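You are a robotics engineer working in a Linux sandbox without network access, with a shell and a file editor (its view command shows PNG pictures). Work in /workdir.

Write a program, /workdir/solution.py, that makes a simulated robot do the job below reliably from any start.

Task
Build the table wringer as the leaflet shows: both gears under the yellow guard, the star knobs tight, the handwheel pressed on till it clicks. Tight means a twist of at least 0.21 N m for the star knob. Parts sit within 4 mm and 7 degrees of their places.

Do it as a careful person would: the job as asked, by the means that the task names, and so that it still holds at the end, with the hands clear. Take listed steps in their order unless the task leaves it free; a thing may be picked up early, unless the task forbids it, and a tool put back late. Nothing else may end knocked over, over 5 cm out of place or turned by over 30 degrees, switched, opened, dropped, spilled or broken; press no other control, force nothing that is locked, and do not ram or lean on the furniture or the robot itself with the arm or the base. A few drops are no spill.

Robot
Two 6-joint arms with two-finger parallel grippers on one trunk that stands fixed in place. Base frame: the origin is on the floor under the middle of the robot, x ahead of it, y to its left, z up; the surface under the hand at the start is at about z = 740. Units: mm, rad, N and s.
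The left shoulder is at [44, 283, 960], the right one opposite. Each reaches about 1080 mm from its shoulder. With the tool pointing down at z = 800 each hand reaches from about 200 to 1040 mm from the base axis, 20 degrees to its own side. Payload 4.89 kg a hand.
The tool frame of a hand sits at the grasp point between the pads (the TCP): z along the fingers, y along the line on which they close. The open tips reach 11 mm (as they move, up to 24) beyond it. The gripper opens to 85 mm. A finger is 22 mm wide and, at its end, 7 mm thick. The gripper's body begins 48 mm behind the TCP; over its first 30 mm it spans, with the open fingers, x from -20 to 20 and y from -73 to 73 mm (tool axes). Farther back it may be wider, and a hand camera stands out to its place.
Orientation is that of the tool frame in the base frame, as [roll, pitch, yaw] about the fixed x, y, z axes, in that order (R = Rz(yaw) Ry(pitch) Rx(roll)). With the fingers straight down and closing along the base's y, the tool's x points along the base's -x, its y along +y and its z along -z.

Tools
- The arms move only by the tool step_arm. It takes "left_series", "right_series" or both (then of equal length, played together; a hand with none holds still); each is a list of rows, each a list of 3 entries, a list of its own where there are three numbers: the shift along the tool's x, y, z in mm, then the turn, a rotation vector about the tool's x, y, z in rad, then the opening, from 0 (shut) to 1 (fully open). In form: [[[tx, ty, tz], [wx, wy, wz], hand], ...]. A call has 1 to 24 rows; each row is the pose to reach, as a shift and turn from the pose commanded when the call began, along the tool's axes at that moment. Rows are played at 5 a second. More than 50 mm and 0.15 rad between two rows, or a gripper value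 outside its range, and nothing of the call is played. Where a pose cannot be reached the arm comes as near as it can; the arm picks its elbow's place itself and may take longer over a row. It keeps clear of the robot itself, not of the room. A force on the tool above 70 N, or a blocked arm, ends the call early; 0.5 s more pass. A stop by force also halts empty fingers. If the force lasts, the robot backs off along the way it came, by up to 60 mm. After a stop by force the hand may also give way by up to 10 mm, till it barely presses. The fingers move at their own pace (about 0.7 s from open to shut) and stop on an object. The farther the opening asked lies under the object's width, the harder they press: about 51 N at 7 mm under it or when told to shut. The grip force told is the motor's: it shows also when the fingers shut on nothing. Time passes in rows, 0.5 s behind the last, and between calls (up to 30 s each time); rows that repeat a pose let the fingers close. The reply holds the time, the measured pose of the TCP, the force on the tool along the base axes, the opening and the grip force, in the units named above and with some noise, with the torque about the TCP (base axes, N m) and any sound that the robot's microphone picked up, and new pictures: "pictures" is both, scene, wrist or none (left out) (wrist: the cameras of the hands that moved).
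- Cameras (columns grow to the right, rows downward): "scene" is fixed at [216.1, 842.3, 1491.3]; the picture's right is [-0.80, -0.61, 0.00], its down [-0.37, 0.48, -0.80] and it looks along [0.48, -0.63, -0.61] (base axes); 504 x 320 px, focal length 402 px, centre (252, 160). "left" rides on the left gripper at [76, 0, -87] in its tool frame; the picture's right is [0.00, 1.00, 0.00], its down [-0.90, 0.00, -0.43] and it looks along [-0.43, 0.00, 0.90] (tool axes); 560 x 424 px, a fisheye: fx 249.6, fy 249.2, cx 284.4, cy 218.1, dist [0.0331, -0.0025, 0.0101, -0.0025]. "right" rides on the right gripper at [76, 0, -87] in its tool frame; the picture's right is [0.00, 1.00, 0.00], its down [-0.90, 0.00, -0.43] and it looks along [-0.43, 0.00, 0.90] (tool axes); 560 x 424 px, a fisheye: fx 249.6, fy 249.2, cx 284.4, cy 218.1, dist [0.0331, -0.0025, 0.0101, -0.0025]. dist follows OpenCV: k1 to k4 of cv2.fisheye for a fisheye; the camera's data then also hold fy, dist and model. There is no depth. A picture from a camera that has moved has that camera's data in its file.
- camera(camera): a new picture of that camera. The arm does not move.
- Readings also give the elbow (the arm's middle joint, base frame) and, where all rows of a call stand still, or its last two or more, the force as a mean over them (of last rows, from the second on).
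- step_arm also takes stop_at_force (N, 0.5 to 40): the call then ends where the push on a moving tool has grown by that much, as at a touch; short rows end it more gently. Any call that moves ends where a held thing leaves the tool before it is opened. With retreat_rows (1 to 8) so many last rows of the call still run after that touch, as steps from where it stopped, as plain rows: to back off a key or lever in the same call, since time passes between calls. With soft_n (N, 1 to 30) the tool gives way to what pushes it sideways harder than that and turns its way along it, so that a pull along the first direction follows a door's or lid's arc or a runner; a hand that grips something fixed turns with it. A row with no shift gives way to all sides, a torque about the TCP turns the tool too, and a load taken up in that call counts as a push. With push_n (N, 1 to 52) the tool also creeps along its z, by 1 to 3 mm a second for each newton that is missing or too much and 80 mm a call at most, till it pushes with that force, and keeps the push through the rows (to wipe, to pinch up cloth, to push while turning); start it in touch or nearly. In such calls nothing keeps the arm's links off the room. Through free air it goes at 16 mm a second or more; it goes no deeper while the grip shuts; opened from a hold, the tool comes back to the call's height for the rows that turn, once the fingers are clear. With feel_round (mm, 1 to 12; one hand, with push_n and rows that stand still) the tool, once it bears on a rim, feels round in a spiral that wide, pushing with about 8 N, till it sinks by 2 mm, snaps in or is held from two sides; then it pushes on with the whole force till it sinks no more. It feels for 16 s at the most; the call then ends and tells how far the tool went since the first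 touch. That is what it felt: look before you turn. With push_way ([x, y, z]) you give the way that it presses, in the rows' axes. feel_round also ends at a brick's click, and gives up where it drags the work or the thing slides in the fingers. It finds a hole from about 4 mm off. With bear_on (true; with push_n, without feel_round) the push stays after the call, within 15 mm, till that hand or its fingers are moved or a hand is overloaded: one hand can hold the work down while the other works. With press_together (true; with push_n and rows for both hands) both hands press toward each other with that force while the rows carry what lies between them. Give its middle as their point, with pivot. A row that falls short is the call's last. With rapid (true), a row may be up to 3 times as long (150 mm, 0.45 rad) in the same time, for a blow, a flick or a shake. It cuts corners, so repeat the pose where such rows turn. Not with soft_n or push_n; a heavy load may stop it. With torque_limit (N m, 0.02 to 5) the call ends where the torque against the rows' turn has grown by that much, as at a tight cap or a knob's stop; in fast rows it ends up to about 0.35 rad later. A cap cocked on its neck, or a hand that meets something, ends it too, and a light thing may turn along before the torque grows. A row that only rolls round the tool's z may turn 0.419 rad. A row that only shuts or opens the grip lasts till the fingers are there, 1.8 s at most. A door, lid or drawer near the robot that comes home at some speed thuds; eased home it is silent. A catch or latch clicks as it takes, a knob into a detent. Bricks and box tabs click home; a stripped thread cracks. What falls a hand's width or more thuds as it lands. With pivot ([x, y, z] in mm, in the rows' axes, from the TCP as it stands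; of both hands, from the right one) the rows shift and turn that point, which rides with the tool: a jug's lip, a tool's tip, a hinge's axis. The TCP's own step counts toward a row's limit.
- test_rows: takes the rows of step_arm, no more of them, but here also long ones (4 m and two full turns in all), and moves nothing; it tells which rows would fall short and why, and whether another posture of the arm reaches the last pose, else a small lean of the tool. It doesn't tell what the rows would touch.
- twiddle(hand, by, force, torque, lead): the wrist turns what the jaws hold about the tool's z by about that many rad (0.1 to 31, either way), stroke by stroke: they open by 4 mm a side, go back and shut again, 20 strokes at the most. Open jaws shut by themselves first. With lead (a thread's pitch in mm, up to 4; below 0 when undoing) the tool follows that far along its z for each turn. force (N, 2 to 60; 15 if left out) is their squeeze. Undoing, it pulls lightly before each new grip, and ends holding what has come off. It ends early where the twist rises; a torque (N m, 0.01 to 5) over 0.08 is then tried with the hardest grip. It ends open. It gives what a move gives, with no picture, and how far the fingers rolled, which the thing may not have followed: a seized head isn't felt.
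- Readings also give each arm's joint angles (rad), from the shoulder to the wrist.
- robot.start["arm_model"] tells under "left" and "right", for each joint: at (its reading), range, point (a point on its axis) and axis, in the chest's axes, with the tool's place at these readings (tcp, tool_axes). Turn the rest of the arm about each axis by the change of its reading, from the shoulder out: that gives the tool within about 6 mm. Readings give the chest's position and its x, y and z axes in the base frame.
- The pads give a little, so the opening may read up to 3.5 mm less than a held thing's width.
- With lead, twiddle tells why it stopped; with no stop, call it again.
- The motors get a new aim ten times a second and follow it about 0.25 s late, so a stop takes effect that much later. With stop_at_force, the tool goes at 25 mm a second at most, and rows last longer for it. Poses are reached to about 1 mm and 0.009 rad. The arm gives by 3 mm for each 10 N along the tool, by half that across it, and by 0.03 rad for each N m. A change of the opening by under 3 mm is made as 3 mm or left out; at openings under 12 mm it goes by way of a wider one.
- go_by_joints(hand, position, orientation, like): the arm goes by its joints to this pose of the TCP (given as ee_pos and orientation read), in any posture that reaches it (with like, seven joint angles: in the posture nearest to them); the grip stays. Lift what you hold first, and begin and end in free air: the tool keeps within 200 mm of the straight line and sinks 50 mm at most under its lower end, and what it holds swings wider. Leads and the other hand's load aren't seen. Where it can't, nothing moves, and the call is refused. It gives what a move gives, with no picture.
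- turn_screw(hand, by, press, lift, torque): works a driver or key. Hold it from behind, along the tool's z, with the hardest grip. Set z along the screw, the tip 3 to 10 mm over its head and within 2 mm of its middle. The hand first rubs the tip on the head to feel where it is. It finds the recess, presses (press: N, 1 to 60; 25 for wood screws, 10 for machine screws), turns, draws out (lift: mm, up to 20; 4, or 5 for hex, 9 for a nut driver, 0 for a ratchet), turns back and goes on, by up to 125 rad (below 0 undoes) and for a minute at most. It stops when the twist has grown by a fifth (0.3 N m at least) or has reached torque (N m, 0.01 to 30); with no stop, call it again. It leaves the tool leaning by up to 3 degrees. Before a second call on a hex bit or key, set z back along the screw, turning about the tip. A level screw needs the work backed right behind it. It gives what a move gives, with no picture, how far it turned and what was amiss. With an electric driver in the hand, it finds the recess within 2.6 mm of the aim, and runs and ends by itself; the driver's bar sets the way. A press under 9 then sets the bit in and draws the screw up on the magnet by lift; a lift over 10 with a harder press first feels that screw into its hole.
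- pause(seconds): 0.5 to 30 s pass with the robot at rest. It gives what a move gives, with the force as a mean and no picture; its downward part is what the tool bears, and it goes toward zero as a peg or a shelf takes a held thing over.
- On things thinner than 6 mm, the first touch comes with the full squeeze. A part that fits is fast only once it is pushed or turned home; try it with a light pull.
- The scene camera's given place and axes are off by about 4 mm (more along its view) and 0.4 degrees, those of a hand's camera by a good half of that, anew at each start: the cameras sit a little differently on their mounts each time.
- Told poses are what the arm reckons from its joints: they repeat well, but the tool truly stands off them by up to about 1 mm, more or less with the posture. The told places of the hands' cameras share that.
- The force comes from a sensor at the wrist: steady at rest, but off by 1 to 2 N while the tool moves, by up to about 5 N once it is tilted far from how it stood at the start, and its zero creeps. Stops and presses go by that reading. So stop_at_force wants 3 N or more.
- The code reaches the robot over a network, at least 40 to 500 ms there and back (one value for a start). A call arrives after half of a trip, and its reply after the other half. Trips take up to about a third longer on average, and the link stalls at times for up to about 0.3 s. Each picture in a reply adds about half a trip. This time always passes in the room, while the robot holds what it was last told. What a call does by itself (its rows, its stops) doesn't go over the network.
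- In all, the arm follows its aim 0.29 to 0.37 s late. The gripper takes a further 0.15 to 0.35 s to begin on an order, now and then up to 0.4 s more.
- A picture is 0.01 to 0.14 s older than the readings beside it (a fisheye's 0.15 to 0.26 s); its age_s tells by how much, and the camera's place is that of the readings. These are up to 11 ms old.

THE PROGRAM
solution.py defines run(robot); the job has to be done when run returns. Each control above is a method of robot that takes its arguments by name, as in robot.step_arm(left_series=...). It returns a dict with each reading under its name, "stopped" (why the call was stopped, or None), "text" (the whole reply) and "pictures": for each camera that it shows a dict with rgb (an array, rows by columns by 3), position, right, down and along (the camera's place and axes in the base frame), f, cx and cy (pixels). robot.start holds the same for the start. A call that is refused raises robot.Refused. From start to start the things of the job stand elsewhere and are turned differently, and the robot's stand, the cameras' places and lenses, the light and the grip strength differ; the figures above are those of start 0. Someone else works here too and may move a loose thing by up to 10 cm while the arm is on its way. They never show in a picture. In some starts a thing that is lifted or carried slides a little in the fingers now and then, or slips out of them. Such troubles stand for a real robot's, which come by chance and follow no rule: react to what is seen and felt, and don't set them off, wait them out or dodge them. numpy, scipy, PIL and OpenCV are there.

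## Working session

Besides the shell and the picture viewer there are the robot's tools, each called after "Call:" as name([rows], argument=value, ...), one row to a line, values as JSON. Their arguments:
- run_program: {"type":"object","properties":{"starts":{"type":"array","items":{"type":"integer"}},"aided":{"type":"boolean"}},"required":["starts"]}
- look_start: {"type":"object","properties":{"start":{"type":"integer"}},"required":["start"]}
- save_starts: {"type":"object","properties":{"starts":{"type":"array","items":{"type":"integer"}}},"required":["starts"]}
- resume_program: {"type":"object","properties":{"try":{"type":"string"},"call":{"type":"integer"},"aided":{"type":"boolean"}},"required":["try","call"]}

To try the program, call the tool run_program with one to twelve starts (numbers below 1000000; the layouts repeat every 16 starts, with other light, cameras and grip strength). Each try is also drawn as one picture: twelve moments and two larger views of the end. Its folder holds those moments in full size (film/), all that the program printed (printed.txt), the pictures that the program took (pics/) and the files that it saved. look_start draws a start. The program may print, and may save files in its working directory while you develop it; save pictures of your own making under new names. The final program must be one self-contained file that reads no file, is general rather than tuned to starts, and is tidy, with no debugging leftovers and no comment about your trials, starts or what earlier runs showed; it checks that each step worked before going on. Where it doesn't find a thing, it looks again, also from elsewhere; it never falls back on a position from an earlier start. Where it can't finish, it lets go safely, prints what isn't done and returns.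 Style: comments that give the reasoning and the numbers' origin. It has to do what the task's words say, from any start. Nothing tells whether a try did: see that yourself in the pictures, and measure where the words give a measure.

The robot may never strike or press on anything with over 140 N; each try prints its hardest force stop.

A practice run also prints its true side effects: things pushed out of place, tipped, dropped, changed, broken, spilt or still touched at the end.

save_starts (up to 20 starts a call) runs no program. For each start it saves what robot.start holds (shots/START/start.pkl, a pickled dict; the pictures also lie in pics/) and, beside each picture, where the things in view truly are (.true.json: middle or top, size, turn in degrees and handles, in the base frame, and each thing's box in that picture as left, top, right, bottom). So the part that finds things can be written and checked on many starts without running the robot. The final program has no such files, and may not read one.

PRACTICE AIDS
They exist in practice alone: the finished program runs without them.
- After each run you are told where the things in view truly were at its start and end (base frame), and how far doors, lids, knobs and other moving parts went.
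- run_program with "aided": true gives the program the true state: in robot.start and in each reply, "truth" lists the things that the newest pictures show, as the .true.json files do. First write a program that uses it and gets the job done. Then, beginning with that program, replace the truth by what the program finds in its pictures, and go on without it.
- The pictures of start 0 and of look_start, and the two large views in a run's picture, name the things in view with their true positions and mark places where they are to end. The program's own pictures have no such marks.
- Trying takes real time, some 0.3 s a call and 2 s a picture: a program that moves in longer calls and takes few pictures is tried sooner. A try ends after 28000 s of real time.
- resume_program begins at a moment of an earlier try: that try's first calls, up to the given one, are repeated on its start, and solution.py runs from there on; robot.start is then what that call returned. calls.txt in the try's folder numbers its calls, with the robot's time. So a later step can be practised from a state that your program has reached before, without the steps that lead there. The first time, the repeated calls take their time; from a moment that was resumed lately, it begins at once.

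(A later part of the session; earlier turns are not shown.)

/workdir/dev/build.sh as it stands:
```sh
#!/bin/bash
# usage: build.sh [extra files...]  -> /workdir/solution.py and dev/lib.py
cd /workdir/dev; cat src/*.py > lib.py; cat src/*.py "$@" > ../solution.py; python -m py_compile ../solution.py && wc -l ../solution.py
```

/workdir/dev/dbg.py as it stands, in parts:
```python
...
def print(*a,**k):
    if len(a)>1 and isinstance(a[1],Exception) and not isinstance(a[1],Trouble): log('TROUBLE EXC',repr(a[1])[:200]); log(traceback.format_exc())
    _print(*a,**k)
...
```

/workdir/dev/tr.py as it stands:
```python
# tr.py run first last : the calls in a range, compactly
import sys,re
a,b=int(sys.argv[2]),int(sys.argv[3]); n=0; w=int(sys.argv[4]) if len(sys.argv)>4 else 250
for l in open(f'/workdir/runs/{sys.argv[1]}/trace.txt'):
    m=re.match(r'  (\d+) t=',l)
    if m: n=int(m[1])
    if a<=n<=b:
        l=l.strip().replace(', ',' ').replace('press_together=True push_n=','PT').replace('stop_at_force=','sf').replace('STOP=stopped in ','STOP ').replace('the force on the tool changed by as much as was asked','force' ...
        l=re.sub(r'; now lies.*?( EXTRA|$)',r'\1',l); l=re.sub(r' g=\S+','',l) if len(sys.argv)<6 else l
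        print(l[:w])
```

```bash
cd /workdir/dev; python tr.py 058_start110 478 510 170 | grep "move<" | cut -c1-170; ./build.sh; cp ../solution.py final_059.py; cp -r src src_v059; diff final_050.py ../solution.py; python -m pyflakes ../solution.py 2>&1 | head; awk 'length>120' ../solution.py | wc -l
```

```text
480 t=1027.1 move<thread l3 r3 PT18 p=[762.4 89.7 851.9] f=[-1.2 19.0 -1.0] o=0.0 p=[776.6 -141.1 852.4] f=[0.5 -16.2 0.8] o=0.0
481 t=1028.1 move<thread l2 r2 PT18 p=[763.7 89.7 850.4] f=[-2.1 18.8 -0.1] o=0.0 p=[775.9 -141.1 850.7] f=[0.5 -16.6 0.5] o=0.0
482 t=1029.6 move<thread l4 r4 PT18 p=[764.1 90.0 847.1] f=[-3.3 20.9 5.2] o=0.0 p=[775.6 -141.6 846.1] f=[-3.2 -18.7 7.2] o=0.0
483 t=1030.8 move<thread l3 r3 PT18 p=[763.9 90.0 866.0] f=[-1.9 19.7 -0.7] o=0.0 p=[777.4 -141.4 863.6] f=[1.0 -17.4 -0.4] o=0.0
486 t=1032.7 move<thread l3 r3 PT18 p=[764.3 89.8 851.5] f=[-2.0 18.2 0.1] o=0.0 p=[777.5 -141.4 852.0] f=[1.2 -16.3 -0.3] o=0.0
487 t=1033.7 move<thread l2 r2 PT18 p=[765.0 90.0 849.7] f=[-2.2 18.5 -0.8] o=0.0 p=[778.4 -141.3 850.2] f=[1.0 -17.0 -0.7] o=0.0
488 t=1035.2 move<thread l4 r4 PT18 p=[765.0 89.6 846.6] f=[-2.4 18.5 5.0] o=0.0 p=[778.0 -141.9 846.6] f=[0.0 -18.6 7.5] o=0.0
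489 t=1036.5 move<thread l3 r3 PT18 p=[765.8 90.3 865.4] f=[-1.7 20.3 -0.7] o=0.0 p=[777.4 -141.4 863.3] f=[1.1 -17.8 -0.8] o=0.0
492 t=1038.2 move<thread l3 r3 PT18 p=[761.6 89.5 851.7] f=[-1.7 19.5 -0.4] o=0.0 p=[775.4 -141.9 850.9] f=[0.6 -18.1 0.3] o=0.0
493 t=1039.3 move<thread l2 r2 PT18 p=[762.6 90.0 849.8] f=[-1.3 19.7 0.4] o=0.0 p=[775.3 -141.6 849.2] f=[1.6 -17.5 0.1] o=0.0
494 t=1040.9 move<thread l4 r4 PT18 p=[762.9 89.6 847.1] f=[-2.4 18.9 5.6] o=0.0 p=[775.1 -141.9 841.3] f=[1.0 -17.6 -0.4] o=0.0
495 t=1042.2 move<thread l3 r3 PT18 p=[761.8 89.8 864.2] f=[-1.3 18.5 -1.1] o=0.0 p=[774.6 -141.6 866.9] f=[0.6 -16.6 -0.8] o=0.0
498 t=1044.0 move<thread l3 r3 PT18 p=[768.0 90.2 852.2] f=[-1.3 21.1 1.5] o=0.0 p=[774.1 -141.7 850.4] f=[0.9 -19.5 0.6] o=0.0
499 t=1045.0 move<thread l2 r2 PT18 p=[767.5 90.1 850.4] f=[-1.3 19.0 -0.9] o=0.0 p=[774.3 -141.6 849.1] f=[0.8 -16.7 0.0] o=0.0
500 t=1046.5 move<thread l4 r4 PT18 p=[768.1 90.3 843.1] f=[2.5 17.4 0.1] o=0.0 p=[774.2 -141.6 841.6] f=[0.5 -16.1 0.4] o=0.0
501 t=1048.0 move<thread l4 r4 PT18 p=[768.0 90.1 835.2] f=[4.2 19.0 0.4] o=0.0 p=[774.1 -141.6 834.4] f=[0.8 -15.2 0.7] o=0.0
2710 ../solution.py
1885a1886,1900
>     def has_turned(self, arm):
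>         """Whether a part that met a rim has turned between the pads; if so, measures how far."""
>         part, view, pads = arm.load, arm.look(), arm.pose @ shift(12 * Z)
>         merit = judge(part.kind, [view], self.besides(part))
>         step = min(0.12, 15 / part.shape.size.max())  # rad; about as far as one fit can follow
>         fits = [fit(part.shape, pads @ turn(angle * Y) @ inv(pads) @ part.pose, [view],
>                     [2, 0.3, 2, 0.003, step / 2, 0.005], (8, 6, 4, 3, 2, 1.5), axes=pads)
>                 for angle in np.r_[0, -1:1:step]]
>         best = max(fits, key=merit)
>         pose, found = best if merit(best) > merit(fits[0]) + 0.15 else fits[0]
>         if found < PRESENT or norm(twist(inv(part.pose) @ pose)[3:]) < step:
>             return False
>         part.pose, arm.in_hand = pose, inv(arm.pose) @ pose
>         return True
> 
1985,1986c2000,2001
<         arm.line(shift(12 * Z) @ tool)
<         arm.line(shift(-4 * Z) @ tool, 5, stop_at_force=5)
---
>         if arm.line(shift(12 * Z) @ tool, stop_at_force=10):
>             arm.line(shift(-4 * Z) @ tool, 5, stop_at_force=5)
2248c2263
<         in the fingers, at 0.8 N m; so it goes only 5 mm too far, and the torque tells which end bears.
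---
>         in the fingers, at 0.8 N m; so it goes by steps, and the torque tells which end bears.
2251a2267,2277
> 
>         def bearing():
>             for deeper in 0, 2:  # 5 and 7 mm past the first touch
>                 arm.line(shift((rise - deeper) * Z) @ tool, 5)
>                 torque = (arm.moment - zero) @ across
>                 if abs(torque) > 0.3:  # twice the reading's scatter
>                     return np.sign(torque)
>             return 0
> 
>         arm.line(shift((rise + 9) * Z) @ tool)
>         zero = arm.moment
2253,2257c2279,2280
<             arm.line(shift((rise + 9) * Z) @ tool)
<             zero = arm.moment
<             arm.line(shift(rise * Z) @ tool, 5)
<             torque = (arm.moment - zero) @ across
<             if abs(torque) < 0.3:
---
>             end = bearing()
>             if not end:
2259c2282,2283
<             tool = shift(0.7 * np.sign(torque) * along) @ tool
---
>             tool = shift(0.7 * end * along) @ tool
>             arm.line(shift((rise + 9) * Z) @ tool)
2308a2333,2336
>             if self.has_turned(arm):
>                 rising = way_through(self.lift(arm.load) * Z) @ arm.pose  # or its low end would catch a stud
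>                 arm.play(rising[arm.strain(rising) < np.inf])
>                 raise Trouble(f"the {arm.load.kind.name} has turned in the fingers")
2641,2644c2669,2676
<         """Lowers the board over the pins of its two legs."""
<         for nudge in (0, 0), (0, 1.5), (0, -1.5), (1.5, 0), (-1.5, 0):
<             pins = []
<             for view, hole in zip(self.sight(), self.holes):
---
>         """Lowers the board over the pins of its two legs.  An end that lands on its pin is aimed anew."""
>         # A hole has 1 mm of play.  Crosswise comes first, since the cameras look that way and tell it worst.
>         nudges = 1.4 * np.array([0 * X, Y, -Y, 2 * Y, -2 * Y, X, -X])
>         misses = np.zeros(2, int)
>         while misses.max() < len(nudges):
>             aims, pins = nudges[misses], []
>             aims[:, 0] = nudges[misses.max(), 0]  # lengthwise the ends can only go together
>             for view, hole, aim in zip(self.sight(), self.holes, aims):
2646c2678
<                 pins.append(carry(self.bench.frame.pose @ seat, hole + [*nudge, 0]))
---
>                 pins.append(carry(self.bench.frame.pose @ seat, hole + aim))
2652c2684,2685
<             if all(arm.force[2] - zero < 4 for arm, zero in zip(self.arms, before)):
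---
>             landed = [arm.force[2] - zero >= 4 for arm, zero in zip(self.arms, before)]
>             if not any(landed):
2654a2688
>             misses += landed
python3.13: No module named pyflakes
0
```

Call:
run_program(starts=[128,129,130,131,132,133,134,135,136,137,138,139], aided=false)

```text
start 128: the program ran to its end; ended at 923 s after 466 calls; force stops 0; side effects: none; picture: runs/059_start128/film.png
truly, at the start (base frame, mm): wringer frame middle [876.0, 40.0, 827.0], turned -100.0 degrees; drip pan middle [845.0, 375.0, 748.0], turned 0.0 degrees; bronze bearing block middle [936.0, 238.0, 750.0], turned -153.0 degrees; black pressure block middle [608.0, -162.0, 754.0], turned -177.0 degrees; red spring middle [883.0, 270.0, 750.0], turned 54.0 degrees; bronze bearing block middle [650.0, 353.0, 750.0], turned -89.0 degrees; black pressure block middle [654.0, -280.0, 754.0], turned -84.0 degrees; red spring middle [682.0, 399.0, 750.0], turned 148.0 degrees; cream roller middle [701.0, 7.0, 766.0], turned 1.0 degrees; blue roller middle [637.0, 19.0, 766.0], turned 1.0 degrees; feed board middle [886.0, -272.0, 756.0], turned 13.0 degrees; feed board middle [906.0, -360.0, 756.0], turned 13.0 degrees; yellow gear guard middle [1034.0, 342.0, 784.0], turned -46.0 degrees; top bar middle [813.0, 555.0, 746.0], turned 109.0 degrees; star knob middle [648.0, 205.0, 749.0], turned -12.0 degrees; star knob middle [814.0, 261.0, 749.0], turned 115.0 degrees
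truly, at the end (base frame, mm): wringer frame middle [831.0, 41.0, 827.0], turned -91.0 degrees; drip pan middle [832.0, 26.0, 762.0], turned 89.0 degrees; black pressure block middle [833.0, 141.0, 863.0], turned -91.0 degrees; red spring middle [827.0, -89.0, 879.0], turned 34.0 degrees; bronze bearing block middle [833.0, 141.0, 786.0], turned -91.0 degrees; black pressure block middle [828.0, -89.0, 863.0], turned -91.0 degrees; cream roller middle [830.0, 24.0, 804.0], turned -1.0 degrees; blue roller middle [831.0, 38.0, 840.0], turned -1.0 degrees; feed board middle [893.0, 24.0, 818.0], turned 89.0 degrees; feed board middle [767.0, 27.0, 818.0], turned 89.0 degrees; yellow gear guard middle [833.0, 167.0, 822.0], turned -91.0 degrees; top bar middle [830.0, 26.0, 896.0], turned -91.0 degrees; star knob middle [854.0, 140.0, 911.0], turned 20.0 degrees; star knob middle [807.0, -89.0, 911.0], turned 134.0 degrees; red handwheel middle [827.0, -135.0, 804.0], turned -1.0 degrees
Done: finding the parts
Done: placing the frame
Done: bronze block
Done: bronze block
Done: drip pan
Done: cream roller
Done: blue roller
Done: black block
Done: black block
Done: spring
Done: spring
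Done: guard
Done: top bar
Done: star knob
Done: star knob
Done: far feed board
Done: near feed board
Done: handwheel
Done: pressing the handwheel on

start 129: the program ran to its end; ended at 1223 s after 514 calls; force stops 0; side effects: none; picture: runs/059_start129/film.png
truly, at the start (base frame, mm): wringer frame middle [947.0, 87.0, 827.0], turned -84.0 degrees; drip pan middle [911.0, 349.0, 748.0], turned -2.0 degrees; bronze bearing block middle [858.0, 614.0, 750.0], turned 127.0 degrees; black pressure block middle [738.0, -425.0, 754.0], turned -90.0 degrees; red spring middle [884.0, 274.0, 750.0], turned 158.0 degrees; bronze bearing block middle [682.0, 223.0, 750.0], turned -94.0 degrees; black pressure block middle [870.0, -148.0, 754.0], turned -165.0 degrees; red spring middle [801.0, 285.0, 750.0], turned -180.0 degrees; cream roller middle [796.0, 14.0, 766.0], turned 5.0 degrees; blue roller middle [731.0, 23.0, 766.0], turned 5.0 degrees; feed board middle [1024.0, -293.0, 756.0], turned -35.0 degrees; feed board middle [972.0, -367.0, 756.0], turned -35.0 degrees; yellow gear guard middle [782.0, 209.0, 784.0], turned 115.0 degrees; top bar middle [956.0, 475.0, 746.0], turned 6.0 degrees; star knob middle [737.0, 307.0, 749.0], turned 77.0 degrees; star knob middle [778.0, 480.0, 749.0], turned -175.0 degrees
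truly, at the end (base frame, mm): wringer frame middle [909.0, 90.0, 827.0], turned -84.0 degrees; drip pan middle [910.0, 76.0, 762.0], turned 96.0 degrees; black pressure block middle [899.0, 190.0, 863.0], turned -84.0 degrees; red spring middle [922.0, -39.0, 879.0], turned -168.0 degrees; black pressure block middle [922.0, -39.0, 863.0], turned 96.0 degrees; red spring middle [898.0, 190.0, 878.0], turned 180.0 degrees; cream roller middle [912.0, 74.0, 804.0], turned 6.0 degrees; blue roller middle [909.0, 87.0, 840.0], turned 6.0 degrees; feed board middle [847.0, 69.0, 818.0], turned 96.0 degrees; feed board middle [973.0, 82.0, 818.0], turned 96.0 degrees; yellow gear guard middle [896.0, 216.0, 822.0], turned -84.0 degrees; top bar middle [911.0, 76.0, 896.0], turned -84.0 degrees; star knob middle [901.0, -41.0, 911.0], turned 77.0 degrees; star knob middle [920.0, 192.0, 911.0], turned -180.0 degrees; red handwheel middle [928.0, -85.0, 804.0], turned 6.0 degrees
Done: finding the parts
Done: placing the frame
Done: bronze block
Done: bronze block
Done: drip pan
Done: cream roller
Done: blue roller
Done: black block
Done: black block
Trouble: the fingers missed the spring
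Done: spring
Done: spring
Done: guard
Done: top bar
Done: star knob
Done: star knob
Done: far feed board
Done: near feed board
Done: handwheel
Done: pressing the handwheel on

start 130: the program ran to its end; ended at 1312 s after 570 calls; force stops 0; side effects: none; picture: runs/059_start130/film.png
truly, at the start (base frame, mm): wringer frame middle [860.0, -75.0, 827.0], turned 85.0 degrees; drip pan middle [969.0, 273.0, 748.0], turned 159.0 degrees; bronze bearing block middle [775.0, 238.0, 750.0], turned 34.0 degrees; black pressure block middle [810.0, -477.0, 754.0], turned -162.0 degrees; red spring middle [648.0, 188.0, 750.0], turned -172.0 degrees; bronze bearing block middle [1042.0, 161.0, 750.0], turned -121.0 degrees; black pressure block middle [749.0, -344.0, 754.0], turned -146.0 degrees; red spring middle [725.0, 234.0, 750.0], turned -38.0 degrees; cream roller middle [717.0, -6.0, 766.0], turned 5.0 degrees; blue roller middle [652.0, 1.0, 766.0], turned 5.0 degrees; feed board middle [896.0, -314.0, 756.0], turned -3.0 degrees; feed board middle [892.0, -404.0, 756.0], turned -3.0 degrees; yellow gear guard middle [712.0, 309.0, 784.0], turned 24.0 degrees; top bar middle [935.0, 474.0, 746.0], turned 0.0 degrees; star knob middle [800.0, 310.0, 749.0], turned 77.0 degrees; star knob middle [655.0, 384.0, 749.0], turned -43.0 degrees
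truly, at the end (base frame, mm): wringer frame middle [838.0, 37.0, 827.0], turned 88.0 degrees; drip pan middle [839.0, 53.0, 762.0], turned -92.0 degrees; bronze bearing block middle [842.0, 167.0, 786.0], turned 88.0 degrees; black pressure block middle [834.0, -63.0, 863.0], turned -92.0 degrees; red spring middle [833.0, -63.0, 878.0], turned 154.0 degrees; black pressure block middle [841.0, 167.0, 863.0], turned 88.0 degrees; cream roller middle [839.0, 54.0, 804.0], turned -2.0 degrees; blue roller middle [837.0, 40.0, 840.0], turned -2.0 degrees; feed board middle [775.0, 54.0, 818.0], turned 88.0 degrees; feed board middle [901.0, 50.0, 818.0], turned 88.0 degrees; yellow gear guard middle [833.0, -88.0, 822.0], turned 88.0 degrees; top bar middle [838.0, 53.0, 896.0], turned -92.0 degrees; star knob middle [813.0, -62.0, 911.0], turned 86.0 degrees; star knob middle [863.0, 166.0, 911.0], turned -35.0 degrees; red handwheel middle [844.0, 213.0, 804.0], turned -2.0 degrees; wheel stand middle [682.0, -217.0, 752.0], turned -94.0 degrees
Done: finding the parts
Done: placing the frame
Done: bronze block
Trouble: the fingers missed the bronze block
Done: bronze block
Done: drip pan
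Done: cream roller
Done: blue roller
Done: black block
Done: black block
Done: spring
Done: spring
Trouble: the guard slipped out of the hand
Done: guard
Done: top bar
Done: star knob
Done: star knob
Trouble: the feed board slipped out of the hand
Done: far feed board
Done: near feed board
Done: handwheel
Done: pressing the handwheel on

start 131: the program ran to its end; ended at 1094 s after 537 calls; force stops 0; side effects: none; picture: runs/059_start131/film.png
truly, at the start (base frame, mm): wringer frame middle [923.0, 6.0, 827.0], turned -107.0 degrees; drip pan middle [1007.0, 275.0, 748.0], turned 177.0 degrees; bronze bearing block middle [654.0, 156.0, 750.0], turned 164.0 degrees; black pressure block middle [958.0, -236.0, 754.0], turned -141.0 degrees; red spring middle [709.0, 497.0, 750.0], turned 7.0 degrees; bronze bearing block middle [653.0, 348.0, 750.0], turned -42.0 degrees; black pressure block middle [635.0, -380.0, 754.0], turned 153.0 degrees; red spring middle [716.0, 262.0, 750.0], turned -119.0 degrees; cream roller middle [726.0, -39.0, 766.0], turned -1.0 degrees; blue roller middle [662.0, -24.0, 766.0], turned -1.0 degrees; feed board middle [773.0, -365.0, 756.0], turned 27.0 degrees; feed board middle [813.0, -445.0, 756.0], turned 27.0 degrees; yellow gear guard middle [860.0, 215.0, 784.0], turned -137.0 degrees; top bar middle [908.0, 398.0, 746.0], turned 2.0 degrees; star knob middle [725.0, 435.0, 749.0], turned -20.0 degrees; star knob middle [855.0, 543.0, 749.0], turned 5.0 degrees
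truly, at the end (base frame, mm): wringer frame middle [851.0, 16.0, 827.0], turned -92.0 degrees; drip pan middle [850.0, 2.0, 762.0], turned 88.0 degrees; black pressure block middle [847.0, -114.0, 863.0], turned -92.0 degrees; red spring middle [846.0, -114.0, 878.0], turned -9.0 degrees; bronze bearing block middle [854.0, 117.0, 786.0], turned -91.0 degrees; black pressure block middle [854.0, 116.0, 863.0], turned 88.0 degrees; cream roller middle [852.0, 0.0, 804.0], turned -2.0 degrees; blue roller middle [851.0, 13.0, 840.0], turned -2.0 degrees; feed board middle [914.0, 0.0, 818.0], turned 88.0 degrees; feed board middle [788.0, 3.0, 818.0], turned 88.0 degrees; yellow gear guard middle [854.0, 142.0, 822.0], turned -91.0 degrees; top bar middle [850.0, 1.0, 896.0], turned -92.0 degrees; star knob middle [826.0, -113.0, 911.0], turned -26.0 degrees; star knob middle [876.0, 116.0, 911.0], turned 4.0 degrees; red handwheel middle [847.0, -160.0, 804.0], turned -2.0 degrees; board rest middle [793.0, -405.0, 746.0], turned -63.0 degrees
Done: finding the parts
Done: placing the frame
Trouble: the bronze block has turned in the fingers
Done: bronze block
Done: bronze block
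Done: drip pan
Done: cream roller
Done: blue roller
Done: black block
Done: black block
Done: spring
Done: spring
Done: guard
Done: top bar
Done: star knob
Done: star knob
Done: far feed board
Done: near feed board
Done: handwheel
Done: pressing the handwheel on

start 132: the program ran to its end; ended at 1017 s after 501 calls; force stops 0; side effects: none; picture: runs/059_start132/film.png
truly, at the start (base frame, mm): wringer frame middle [895.0, 31.0, 827.0], turned -99.0 degrees; drip pan middle [961.0, 342.0, 748.0], turned 177.0 degrees; bronze bearing block middle [735.0, 399.0, 750.0], turned 171.0 degrees; black pressure block middle [630.0, -407.0, 754.0], turned -43.0 degrees; red spring middle [733.0, 256.0, 750.0], turned 53.0 degrees; bronze bearing block middle [814.0, 340.0, 750.0], turned -141.0 degrees; black pressure block middle [701.0, -410.0, 754.0], turned 72.0 degrees; red spring middle [649.0, 347.0, 750.0], turned -118.0 degrees; cream roller middle [729.0, 39.0, 766.0], turned 10.0 degrees; blue roller middle [663.0, 42.0, 766.0], turned 10.0 degrees; feed board middle [896.0, -251.0, 756.0], turned 20.0 degrees; feed board middle [927.0, -335.0, 756.0], turned 20.0 degrees; yellow gear guard middle [809.0, 265.0, 784.0], turned 151.0 degrees; top bar middle [781.0, 526.0, 746.0], turned 26.0 degrees; star knob middle [669.0, 260.0, 749.0], turned -27.0 degrees; star knob middle [1014.0, 415.0, 749.0], turned -14.0 degrees
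truly, at the end (base frame, mm): wringer frame middle [863.0, 66.0, 827.0], turned -91.0 degrees; drip pan middle [862.0, 51.0, 762.0], turned 89.0 degrees; black pressure block middle [859.0, -64.0, 863.0], turned -91.0 degrees; red spring middle [859.0, -63.0, 878.0], turned -25.0 degrees; bronze bearing block middle [865.0, 166.0, 786.0], turned -91.0 degrees; black pressure block middle [865.0, 167.0, 863.0], turned 89.0 degrees; cream roller middle [863.0, 50.0, 804.0], turned -1.0 degrees; blue roller middle [862.0, 63.0, 840.0], turned -1.0 degrees; feed board middle [925.0, 50.0, 818.0], turned 89.0 degrees; feed board middle [799.0, 53.0, 818.0], turned -91.0 degrees; yellow gear guard middle [866.0, 193.0, 822.0], turned -91.0 degrees; top bar middle [862.0, 50.0, 896.0], turned -91.0 degrees; star knob middle [887.0, 166.0, 911.0], turned -3.0 degrees; star knob middle [838.0, -63.0, 911.0], turned -7.0 degrees; red handwheel middle [860.0, -110.0, 804.0], turned -1.0 degrees
Done: finding the parts
Done: placing the frame
Done: bronze block
Done: bronze block
Done: drip pan
Done: cream roller
Done: blue roller
Done: black block
Done: black block
Done: spring
Trouble: the fingers missed the spring
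Done: spring
Done: guard
Done: top bar
Done: star knob
Done: star knob
Done: far feed board
Done: near feed board
Done: handwheel
Done: pressing the handwheel on

start 133: the program ran to its end; ended at 1251 s after 546 calls; force stops 0; side effects: none; picture: runs/059_start133/film.png
truly, at the start (base frame, mm): wringer frame middle [989.0, -66.0, 827.0], turned -99.0 degrees; drip pan middle [969.0, 232.0, 748.0], turned 18.0 degrees; bronze bearing block middle [850.0, -30.0, 750.0], turned 38.0 degrees; black pressure block middle [846.0, -152.0, 754.0], turned 94.0 degrees; red spring middle [862.0, 120.0, 750.0], turned -12.0 degrees; bronze bearing block middle [725.0, 402.0, 750.0], turned 169.0 degrees; black pressure block middle [733.0, -419.0, 754.0], turned 34.0 degrees; red spring middle [957.0, 124.0, 750.0], turned -35.0 degrees; cream roller middle [765.0, -4.0, 766.0], turned -11.0 degrees; blue roller middle [704.0, 21.0, 766.0], turned -11.0 degrees; feed board middle [957.0, -347.0, 756.0], turned -9.0 degrees; feed board middle [943.0, -436.0, 756.0], turned -9.0 degrees; yellow gear guard middle [804.0, 453.0, 784.0], turned 109.0 degrees; top bar middle [915.0, 360.0, 746.0], turned -4.0 degrees; star knob middle [693.0, 214.0, 749.0], turned 23.0 degrees; star knob middle [668.0, 408.0, 749.0], turned -34.0 degrees
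truly, at the end (base frame, mm): wringer frame middle [900.0, 117.0, 827.0], turned -94.0 degrees; drip pan middle [899.0, 103.0, 762.0], turned -93.0 degrees; black pressure block middle [906.0, 217.0, 863.0], turned 86.0 degrees; red spring middle [890.0, -13.0, 878.0], turned -32.0 degrees; bronze bearing block middle [906.0, 217.0, 786.0], turned 86.0 degrees; black pressure block middle [891.0, -13.0, 863.0], turned -94.0 degrees; red spring middle [905.0, 218.0, 878.0], turned 19.0 degrees; cream roller middle [899.0, 100.0, 804.0], turned -4.0 degrees; blue roller middle [899.0, 114.0, 840.0], turned -4.0 degrees; feed board middle [961.0, 98.0, 818.0], turned 86.0 degrees; feed board middle [836.0, 106.0, 818.0], turned 86.0 degrees; yellow gear guard middle [908.0, 243.0, 822.0], turned -94.0 degrees; top bar middle [898.0, 101.0, 896.0], turned -94.0 degrees; star knob middle [928.0, 215.0, 911.0], turned 49.0 degrees; star knob middle [870.0, -11.0, 911.0], turned -33.0 degrees; red handwheel middle [889.0, -59.0, 804.0], turned -4.0 degrees
Done: finding the parts
Done: placing the frame
Done: bronze block
Done: bronze block
Done: drip pan
Done: cream roller
Done: blue roller
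Done: black block
Done: black block
Done: spring
Done: spring
Done: guard
Done: top bar
Done: star knob
Done: star knob
Done: far feed board
Done: near feed board
Done: handwheel
Done: pressing the handwheel on

start 134: the program ran to its end; ended at 1282 s after 540 calls; force stops 0; side effects: none; picture: runs/059_start134/film.png
truly, at the start (base frame, mm): wringer frame middle [928.0, 6.0, 827.0], turned -77.0 degrees; drip pan middle [817.0, 352.0, 748.0], turned -6.0 degrees; bronze bearing block middle [774.0, 524.0, 750.0], turned 115.0 degrees; black pressure block middle [651.0, -453.0, 754.0], turned -123.0 degrees; red spring middle [655.0, 258.0, 750.0], turned 25.0 degrees; bronze bearing block middle [703.0, 251.0, 750.0], turned -155.0 degrees; black pressure block middle [728.0, -377.0, 754.0], turned 114.0 degrees; red spring middle [1022.0, 197.0, 750.0], turned -163.0 degrees; cream roller middle [731.0, 26.0, 766.0], turned 11.0 degrees; blue roller middle [666.0, 28.0, 766.0], turned 11.0 degrees; feed board middle [923.0, -310.0, 756.0], turned -9.0 degrees; feed board middle [908.0, -399.0, 756.0], turned -9.0 degrees; yellow gear guard middle [943.0, 267.0, 784.0], turned -28.0 degrees; top bar middle [749.0, 441.0, 746.0], turned 2.0 degrees; star knob middle [871.0, 589.0, 749.0], turned 140.0 degrees; star knob middle [683.0, 522.0, 749.0], turned 58.0 degrees
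truly, at the end (base frame, mm): wringer frame middle [848.0, 92.0, 827.0], turned -79.0 degrees; drip pan middle [851.0, 77.0, 762.0], turned 102.0 degrees; bronze bearing block middle [829.0, 190.0, 786.0], turned 101.0 degrees; black pressure block middle [828.0, 190.0, 863.0], turned -79.0 degrees; red spring middle [829.0, 190.0, 879.0], turned 31.0 degrees; black pressure block middle [873.0, -35.0, 863.0], turned -79.0 degrees; red spring middle [874.0, -35.0, 879.0], turned -151.0 degrees; cream roller middle [851.0, 75.0, 804.0], turned 11.0 degrees; blue roller middle [850.0, 89.0, 840.0], turned 11.0 degrees; feed board middle [913.0, 90.0, 818.0], turned 101.0 degrees; feed board middle [789.0, 65.0, 818.0], turned 101.0 degrees; yellow gear guard middle [823.0, 216.0, 822.0], turned -78.0 degrees; top bar middle [851.0, 77.0, 896.0], turned -79.0 degrees; star knob middle [850.0, 194.0, 911.0], turned 150.0 degrees; star knob middle [853.0, -40.0, 911.0], turned 37.0 degrees; red handwheel middle [882.0, -81.0, 804.0], turned 11.0 degrees
Done: finding the parts
Done: placing the frame
Done: bronze block
Done: bronze block
Done: drip pan
Done: cream roller
Done: blue roller
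Done: black block
Trouble: the black block slipped out of the hand
Done: black block
Done: spring
Done: spring
Done: guard
Done: top bar
Done: star knob
Done: star knob
Done: far feed board
Done: near feed board
Done: handwheel
Done: pressing the handwheel on

start 135: the program ran to its end; ended at 2404 s after 803 calls; force stops 0; side effects: none; picture: runs/059_start135/film.png
truly, at the start (base frame, mm): wringer frame middle [867.0, -55.0, 827.0], turned 87.0 degrees; drip pan middle [876.0, 312.0, 748.0], turned 5.0 degrees; bronze bearing block middle [636.0, 258.0, 750.0], turned -104.0 degrees; black pressure block middle [744.0, -562.0, 754.0], turned 48.0 degrees; red spring middle [673.0, 176.0, 750.0], turned 24.0 degrees; bronze bearing block middle [923.0, 514.0, 750.0], turned 169.0 degrees; black pressure block middle [619.0, -312.0, 754.0], turned 172.0 degrees; red spring middle [649.0, 433.0, 750.0], turned -147.0 degrees; cream roller middle [734.0, -8.0, 766.0], turned -2.0 degrees; blue roller middle [670.0, 8.0, 766.0], turned -2.0 degrees; feed board middle [905.0, -348.0, 756.0], turned -3.0 degrees; feed board middle [901.0, -438.0, 756.0], turned -3.0 degrees; yellow gear guard middle [989.0, 229.0, 784.0], turned -128.0 degrees; top bar middle [851.0, 409.0, 746.0], turned -2.0 degrees; star knob middle [759.0, 543.0, 749.0], turned -58.0 degrees; star knob middle [809.0, 237.0, 749.0], turned -84.0 degrees
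truly, at the end (base frame, mm): wringer frame middle [858.0, 11.0, 827.0], turned 88.0 degrees; drip pan middle [858.0, 26.0, 762.0], turned 88.0 degrees; black pressure block middle [855.0, -89.0, 864.0], turned 88.0 degrees; red spring middle [854.0, -92.0, 879.0], turned -10.0 degrees; bronze bearing block middle [862.0, 140.0, 786.0], turned 88.0 degrees; black pressure block middle [861.0, 141.0, 863.0], turned -92.0 degrees; red spring middle [859.0, 141.0, 878.0], turned -165.0 degrees; cream roller middle [857.0, 27.0, 804.0], turned -2.0 degrees; blue roller middle [858.0, 15.0, 840.0], turned -2.0 degrees; feed board middle [921.0, 23.0, 818.0], turned 88.0 degrees; feed board middle [795.0, 27.0, 818.0], turned 88.0 degrees; yellow gear guard middle [854.0, -116.0, 822.0], turned 88.0 degrees; top bar middle [858.0, 25.0, 896.0], turned -91.0 degrees; star knob middle [883.0, 140.0, 911.0], turned -48.0 degrees; star knob middle [833.0, -89.0, 911.0], turned -72.0 degrees; red handwheel middle [862.0, 187.0, 804.0], turned -2.0 degrees
Done: finding the parts
Done: placing the frame
Done: bronze block
Done: bronze block
Done: drip pan
Done: cream roller
Done: blue roller
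Trouble: the fingers missed the black block
Done: black block
Done: black block
Done: spring
Done: spring
Trouble: the guard slipped out of the hand
Trouble: the guard does not go in
Done: guard
Done: top bar
Done: star knob
Done: star knob
Done: far feed board
Done: near feed board
Trouble: the handwheel does not go in
Trouble: the handwheel slipped out of the hand
Trouble: the handwheel slipped out of the hand
Done: handwheel
Done: pressing the handwheel on

start 136: the program ran to its end; ended at 1150 s after 533 calls; force stops 0; side effects: none; picture: runs/059_start136/film.png
truly, at the start (base frame, mm): wringer frame middle [960.0, -125.0, 827.0], turned -85.0 degrees; drip pan middle [968.0, 266.0, 748.0], turned 7.0 degrees; bronze bearing block middle [747.0, 459.0, 750.0], turned -167.0 degrees; black pressure block middle [743.0, -379.0, 754.0], turned 82.0 degrees; red spring middle [887.0, 485.0, 750.0], turned 50.0 degrees; bronze bearing block middle [806.0, 223.0, 750.0], turned 28.0 degrees; black pressure block middle [771.0, -551.0, 754.0], turned 99.0 degrees; red spring middle [707.0, 192.0, 750.0], turned 12.0 degrees; cream roller middle [787.0, 4.0, 766.0], turned 2.0 degrees; blue roller middle [722.0, 15.0, 766.0], turned 2.0 degrees; feed board middle [911.0, -351.0, 756.0], turned 3.0 degrees; feed board middle [916.0, -441.0, 756.0], turned 3.0 degrees; yellow gear guard middle [811.0, 286.0, 784.0], turned -106.0 degrees; top bar middle [894.0, 372.0, 746.0], turned -3.0 degrees; star knob middle [882.0, 180.0, 749.0], turned -120.0 degrees; star knob middle [698.0, 284.0, 749.0], turned 59.0 degrees
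truly, at the end (base frame, mm): wringer frame middle [905.0, 42.0, 827.0], turned -87.0 degrees; drip pan middle [905.0, 27.0, 762.0], turned -88.0 degrees; bronze bearing block middle [901.0, 143.0, 786.0], turned -87.0 degrees; black pressure block middle [901.0, 143.0, 863.0], turned 93.0 degrees; red spring middle [912.0, -87.0, 879.0], turned 38.0 degrees; black pressure block middle [912.0, -87.0, 863.0], turned 93.0 degrees; red spring middle [902.0, 142.0, 879.0], turned 29.0 degrees; cream roller middle [906.0, 25.0, 804.0], turned 3.0 degrees; blue roller middle [906.0, 39.0, 840.0], turned 3.0 degrees; feed board middle [843.0, 24.0, 818.0], turned 93.0 degrees; feed board middle [969.0, 30.0, 818.0], turned 93.0 degrees; yellow gear guard middle [900.0, 169.0, 822.0], turned -87.0 degrees; top bar middle [906.0, 28.0, 896.0], turned -87.0 degrees; star knob middle [922.0, 143.0, 911.0], turned -110.0 degrees; star knob middle [890.0, -89.0, 911.0], turned 76.0 degrees; red handwheel middle [913.0, -134.0, 804.0], turned 3.0 degrees
Done: finding the parts
Done: placing the frame
Trouble: the fingers missed the bronze block
Done: bronze block
Done: bronze block
Done: drip pan
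Done: cream roller
Done: blue roller
Done: black block
Done: black block
Done: spring
Done: spring
Done: guard
Done: top bar
Done: star knob
Done: star knob
Done: far feed board
Done: near feed board
Done: handwheel
Done: pressing the handwheel on

start 137: the program ran to its end; ended at 1200 s after 564 calls; force stops 0; side effects: none; picture: runs/059_start137/film.png
truly, at the start (base frame, mm): wringer frame middle [855.0, -107.0, 827.0], turned -94.0 degrees; drip pan middle [896.0, 275.0, 748.0], turned 174.0 degrees; bronze bearing block middle [891.0, 490.0, 750.0], turned 100.0 degrees; black pressure block middle [694.0, -293.0, 754.0], turned 77.0 degrees; red spring middle [768.0, 292.0, 750.0], turned -49.0 degrees; bronze bearing block middle [867.0, 100.0, 750.0], turned 18.0 degrees; black pressure block middle [801.0, -624.0, 754.0], turned -155.0 degrees; red spring middle [701.0, 375.0, 750.0], turned -154.0 degrees; cream roller middle [708.0, -64.0, 766.0], turned -6.0 degrees; blue roller middle [646.0, -43.0, 766.0], turned -6.0 degrees; feed board middle [971.0, -397.0, 756.0], turned 10.0 degrees; feed board middle [986.0, -486.0, 756.0], turned 10.0 degrees; yellow gear guard middle [776.0, 160.0, 784.0], turned -91.0 degrees; top bar middle [859.0, 377.0, 746.0], turned 0.0 degrees; star knob middle [755.0, 220.0, 749.0], turned 46.0 degrees; star knob middle [680.0, 147.0, 749.0], turned -154.0 degrees
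truly, at the end (base frame, mm): wringer frame middle [839.0, -32.0, 827.0], turned -92.0 degrees; drip pan middle [839.0, -47.0, 762.0], turned -92.0 degrees; black pressure block middle [843.0, 68.0, 863.0], turned 88.0 degrees; red spring middle [837.0, -161.0, 878.0], turned -97.0 degrees; bronze bearing block middle [842.0, 68.0, 786.0], turned 88.0 degrees; black pressure block middle [836.0, -162.0, 863.0], turned -92.0 degrees; cream roller middle [838.0, -49.0, 804.0], turned -2.0 degrees; blue roller middle [839.0, -37.0, 840.0], turned -2.0 degrees; feed board middle [902.0, -49.0, 818.0], turned 88.0 degrees; feed board middle [776.0, -46.0, 818.0], turned 88.0 degrees; yellow gear guard middle [843.0, 93.0, 822.0], turned -92.0 degrees; top bar middle [839.0, -47.0, 896.0], turned -92.0 degrees; star knob middle [864.0, 67.0, 911.0], turned 55.0 degrees; star knob middle [814.0, -162.0, 911.0], turned -122.0 degrees; red handwheel middle [834.0, -208.0, 804.0], turned -2.0 degrees; wheel stand middle [771.0, -359.0, 752.0], turned -82.0 degrees
Done: finding the parts
Done: placing the frame
Trouble: the bronze block has turned in the fingers
Trouble: the bronze block has turned in the fingers
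Done: bronze block
Done: bronze block
Done: drip pan
Done: cream roller
Done: blue roller
Done: black block
Trouble: the black block is not where it was
Done: black block
Done: spring
Done: spring
Done: guard
Done: top bar
Done: star knob
Done: star knob
Done: far feed board
Done: near feed board
Done: handwheel
Done: pressing the handwheel on

start 138: the program ran to its end; ended at 1537 s after 636 calls; force stops 0; side effects: none; picture: runs/059_start138/film.png
truly, at the start (base frame, mm): wringer frame middle [879.0, -77.0, 827.0], turned -78.0 degrees; drip pan middle [825.0, 356.0, 748.0], turned 2.0 degrees; bronze bearing block middle [853.0, 211.0, 750.0], turned -15.0 degrees; black pressure block middle [740.0, -488.0, 754.0], turned -152.0 degrees; red spring middle [644.0, 401.0, 750.0], turned -52.0 degrees; bronze bearing block middle [753.0, 509.0, 750.0], turned -18.0 degrees; black pressure block middle [660.0, -362.0, 754.0], turned 77.0 degrees; red spring middle [737.0, 239.0, 750.0], turned -10.0 degrees; cream roller middle [706.0, -14.0, 766.0], turned 6.0 degrees; blue roller middle [641.0, -7.0, 766.0], turned 6.0 degrees; feed board middle [880.0, -318.0, 756.0], turned 18.0 degrees; feed board middle [907.0, -404.0, 756.0], turned 18.0 degrees; yellow gear guard middle [939.0, 195.0, 784.0], turned -155.0 degrees; top bar middle [930.0, 504.0, 746.0], turned -156.0 degrees; star knob middle [712.0, 447.0, 749.0], turned 143.0 degrees; star knob middle [647.0, 292.0, 749.0], turned -94.0 degrees
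truly, at the end (base frame, mm): wringer frame middle [828.0, 18.0, 827.0], turned -90.0 degrees; drip pan middle [828.0, 3.0, 762.0], turned 90.0 degrees; black pressure block middle [827.0, -112.0, 863.0], turned 89.0 degrees; black pressure block middle [828.0, 118.0, 863.0], turned 90.0 degrees; red spring middle [826.0, -111.0, 878.0], turned -171.0 degrees; cream roller middle [828.0, 1.0, 804.0], turned 0.0 degrees; blue roller middle [828.0, 15.0, 840.0], turned 0.0 degrees; feed board middle [891.0, 3.0, 818.0], turned 90.0 degrees; feed board middle [765.0, 3.0, 818.0], turned 90.0 degrees; yellow gear guard middle [828.0, 143.0, 822.0], turned -90.0 degrees; top bar middle [828.0, 3.0, 896.0], turned 89.0 degrees; star knob middle [806.0, -112.0, 911.0], turned 138.0 degrees; star knob middle [850.0, 118.0, 911.0], turned -68.0 degrees; red handwheel middle [827.0, -158.0, 804.0], turned 0.0 degrees; wheel stand middle [700.0, -286.0, 752.0], turned -87.0 degrees
Done: finding the parts
Done: placing the frame
Done: bronze block
Done: bronze block
Done: drip pan
Done: cream roller
Done: blue roller
Trouble: the black block slipped out of the hand
Done: black block
Done: black block
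Done: spring
Trouble: the spring slipped out of the hand
Done: spring
Done: guard
Trouble: the top bar slipped out of the hand
Trouble: the top bar slipped out of the hand
Trouble: the top bar slipped out of the hand
Done: top bar
Done: star knob
Done: star knob
Done: far feed board
Done: near feed board
Done: handwheel
Done: pressing the handwheel on

start 139: the program ran to its end; ended at 1103 s after 520 calls; force stops 0; side effects: none; picture: runs/059_start139/film.png
truly, at the start (base frame, mm): wringer frame middle [907.0, 82.0, 827.0], turned -104.0 degrees; drip pan middle [714.0, 391.0, 748.0], turned -14.0 degrees; bronze bearing block middle [942.0, 339.0, 750.0], turned 108.0 degrees; black pressure block middle [615.0, -291.0, 754.0], turned -131.0 degrees; red spring middle [970.0, 275.0, 750.0], turned -127.0 degrees; bronze bearing block middle [652.0, 627.0, 750.0], turned 95.0 degrees; black pressure block middle [708.0, -435.0, 754.0], turned -69.0 degrees; red spring middle [804.0, 656.0, 750.0], turned 48.0 degrees; cream roller middle [746.0, 97.0, 766.0], turned -1.0 degrees; blue roller middle [682.0, 112.0, 766.0], turned -1.0 degrees; feed board middle [934.0, -234.0, 756.0], turned 23.0 degrees; feed board middle [969.0, -317.0, 756.0], turned 23.0 degrees; yellow gear guard middle [986.0, 476.0, 784.0], turned -106.0 degrees; top bar middle [812.0, 514.0, 746.0], turned -7.0 degrees; star knob middle [621.0, 532.0, 749.0], turned -137.0 degrees; star knob middle [681.0, 303.0, 749.0], turned 121.0 degrees
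truly, at the end (base frame, mm): wringer frame middle [877.0, 88.0, 827.0], turned -94.0 degrees; drip pan middle [876.0, 74.0, 762.0], turned 85.0 degrees; black pressure block middle [885.0, 188.0, 863.0], turned -94.0 degrees; red spring middle [867.0, -43.0, 878.0], turned -139.0 degrees; black pressure block middle [867.0, -42.0, 863.0], turned -94.0 degrees; red spring middle [885.0, 187.0, 878.0], turned 14.0 degrees; cream roller middle [876.0, 72.0, 804.0], turned -4.0 degrees; blue roller middle [878.0, 85.0, 840.0], turned 176.0 degrees; feed board middle [938.0, 68.0, 818.0], turned 86.0 degrees; feed board middle [813.0, 78.0, 818.0], turned 86.0 degrees; yellow gear guard middle [886.0, 214.0, 822.0], turned -94.0 degrees; top bar middle [876.0, 73.0, 896.0], turned -95.0 degrees; star knob middle [906.0, 186.0, 911.0], turned -154.0 degrees; star knob middle [846.0, -40.0, 911.0], turned 128.0 degrees; red handwheel middle [864.0, -87.0, 804.0], turned -4.0 degrees
Done: finding the parts
Done: placing the frame
Done: bronze block
Done: bronze block
Done: drip pan
Done: cream roller
Done: blue roller
Done: black block
Trouble: the fingers missed the black block
Done: black block
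Done: spring
Done: spring
Done: guard
Done: top bar
Done: star knob
Done: star knob
Done: far feed board
Done: near feed board
Done: handwheel
Done: pressing the handwheel on
```

View /workdir/runs/059_start135/film.png

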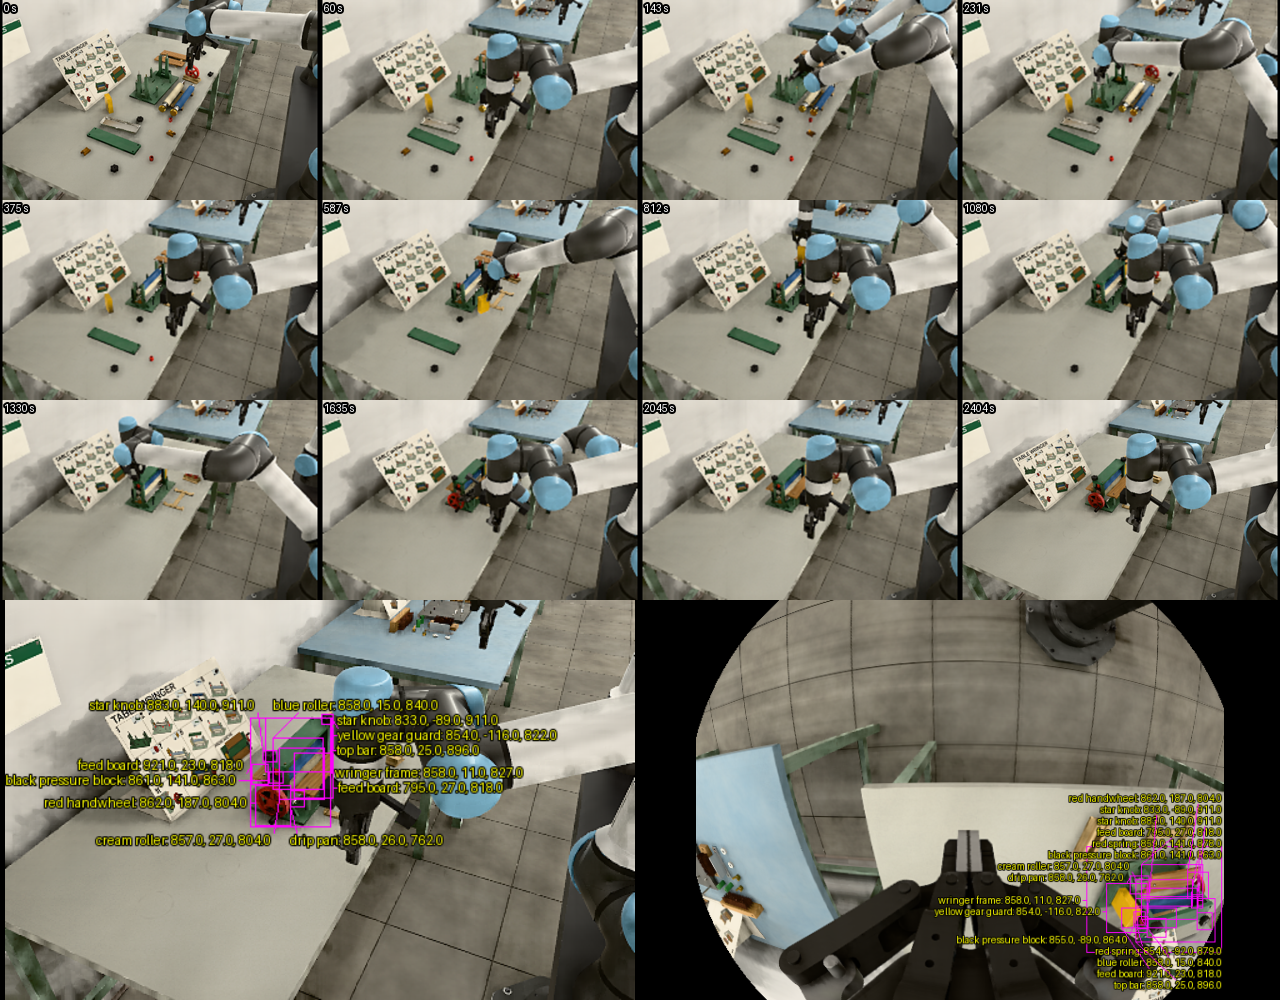

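```bash
cd /workdir/dev; cat fin.py | head -40; awk '{printf "%s%s ", $1, substr($4,1,1)=="c"?"c":""; if (substr($4,1,1)!="c") printf "(%.0f) ", $2-p} {p=$2}' ../runs/059_start135/calls.txt | cut -c1000-3000; tail -2 ../runs/059_start135/calls.txt
```

```text
# final errors of all parts against their seats, from the last truth that shows them (aided runs)
import sys,glob,pickle,os; sys.path.insert(0,'/workdir')
from solution import *
seats=[(s.kind,s.seat) for s in STEPS+KNOB_STEPS]+[(BOARD,shift(0,s*LEG_Y,LEG_TOP)) for s in BOTH]+[(WHEEL,WHEEL_SEAT)]
A={}
for r in sorted(glob.glob('/workdir/runs/'+sys.argv[1]+'_*')):
    if not os.path.exists(r+'/views.pkl') or 'jobs done 19' not in open(r+'/printed.txt').read(): continue
    V=pickle.load(open(r+'/views.pkl','rb')); last={}
    import re
    m=re.search(r'JOB 15 .* call (\d+)',open(r+'/trace.txt').read()); c0=int(m[1]) if m else 0
    for v in V:
        if v['call']<c0: continue
        F=[t for t in v['truth'] or [] if t['name']=='wringer frame']
        if not F: continue
        F=from_truth(F[0]).pose
        for t in v['truth']:
            k=NAMES.get(t['name'],WHEEL if t['name']=='red handwheel' else None)
            for i,(kk,seat) in enumerate(seats):
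                d=carry(inv(F),np.array(t['centre']))-carry(seat,kk.shape.middle)
                if kk is k and norm(d)<12: last[i]=np.r_[d,t['tilt'],(t['yaw']-yaw_of(F)/DEG+45)%90-45]
    for i in last: A.setdefault(i,[]).append((r[-2:],last[i]))
for i in sorted(A):
    M=np.array([a[1] for a in A[i]]); med=np.median(M,0); dev=norm((M-med)[:,:3]); j=dev.argmax()
    print(f'{seats[i][0].name:13s} n={len(M)} med {med[:4].round(1)} maxdev {dev.max():.1f}@{A[i][j][0]} {(M[j]-med)[:3].round(1)} tilts {sorted(M[:,3].astype(int).tolist())[-4:]} yaw {np.abs(M[:,4]).max():.0f}')
3 (3) 154c 155 (3) 156c 157 (4) 158 (3) 159c 160 (3) 161c 162 (8) 163c 164 (2) 165c 166 (4) 167c 168 (8) 169c 170 (2) 171 (2) 172 (3) 173 (2) 174 (4) 175c 176 (2) 177 (2) 178 (4) 179 (2) 180 (2) 181 (2) 182c 183 (4) 184 (5) 185 (2) 186c 187 (2) 188 (2) 189 (3) 190 (2) 191 (7) 192 (2) 193c 194 (2) 195 (1) 196 (4) 197 (2) 198 (2) 199 (2) 200c 201 (6) 202 (5) 203c 204 (2) 205 (2) 206 (2) 207 (2) 208 (4) 209c 210 (2) 211 (1) 212 (3) 213 (2) 214 (2) 215c 216 (5) 217 (3) 218c 219 (2) 220 (2) 221 (2) 222 (2) 223 (4) 224c 225 (2) 226 (1) 227 (3) 228 (2) 229 (2) 230c 231 (4) 232c 233 (2) 234 (2) 235 (2) 236 (2) 237 (9) 238c 239 (3) 240 (2) 241 (2) 242 (2) 243 (4) 244 (5) 245c 246 (2) 247 (2) 248 (3) 249 (2) 250 (3) 251 (2) 252 (2) 253 (2) 254 (5) 255 (4) 256c 257 (3) 258c 259 (4) 260 (4) 261c 262 (3) 263c 264 (8) 265 (4) 266c 267 (3) 268c 269 (3) 270 (5) 271c 272 (21) 273 (5) 274c 275 (2) 276 (2) 277 (3) 278 (2) 279 (6) 280c 281 (3) 282 (2) 283 (2) 284 (2) 285 (4) 286c 287 (3) 288c 289 (4) 290c 291 (17) 292 (5) 293 (2) 294c 295 (2) 296 (2) 297 (2) 298 (2) 299 (6) 300 (5) 301 (3) 302c 303 (2) 304 (1) 305 (2) 306 (6) 307 (2) 308 (18) 309 (2) 310c 311 (2) 312 (1) 313c 314 (2) 315 (1) 316 (3) 317 (18) 318 (2) 319c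 320 (2) 321 (1) 322c 323 (2) 324 (1) 325 (3) 326 (18) 327 (2) 328c 329 (2) 330 (7) 331 (5) 332 (3) 333 (2) 334 (2) 335 (2) 336 (2) 337 (5) 338 (2) 339 (4) 340c 341 (3) 342c 343 (4) 344 (4) 345c 346 (3) 347c 348 (9) 349c 350 (5) 351 (4) 352c 353 (3) 354c 355 (17) 356 (5) 357c 358 (2) 359 (2) 360 (3) 361 (2) 362 (4) 363c 364 (2) 365 (1) 366 (5) 367 (5) 368 (2) 369 (2) 370c 371 (4) 372 (4) 373c 374 (2) 375 (2) 376 (2) 377 (2) 378 (7) 379c 380 (3) 381 (1) 382 (3) 383 (2) 384 (3) 385c 386 (5) 387 (6) 388 (2) 389c 390 (3) 391 (2) 392 (2) 393 (2) 394 (6) 395c 396 (2) 397 (2) 398 (2) 399 (3) 400 (2) 401 (3) 402 (3) 403 (3) 404 (3) 405 (3) 406 (3) 407 (3) 408 (3) 409 (3) 410 (3) 411 (3) 412 (3) 413 (3) 414 (3) 415 (3) 416 (3) 417 (3) 418 (3) 419 (3) 420 (3) 421 (3) 422 (3) 423 (
802 2399.1 s step_arm
803 2403.8 s step_arm
```

```bash
cd /workdir/dev; cat > x5.py <<'E'
def run(robot):
    s=robot.start; T={}
    for side in ('left','right','scene'):
        if side!='scene' and s[side+'_gripper_force']>10: print(side,s[side+'_ee_pos'],s[side+'_orientation'],s[side+'_contact_force'],s[side+'_moment'],s.get('stopped'))
        for t in robot.camera(camera=side)['truth']: T[t['name'],tuple(t['centre'])]=t
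    for t in T.values(): print(t['name'],t['centre'],t['yaw'],'tilt',t['tilt'],t['foot_top_z'])
E
./build.sh dbg.py x5.py
```

```text
2843 ../solution.py
```

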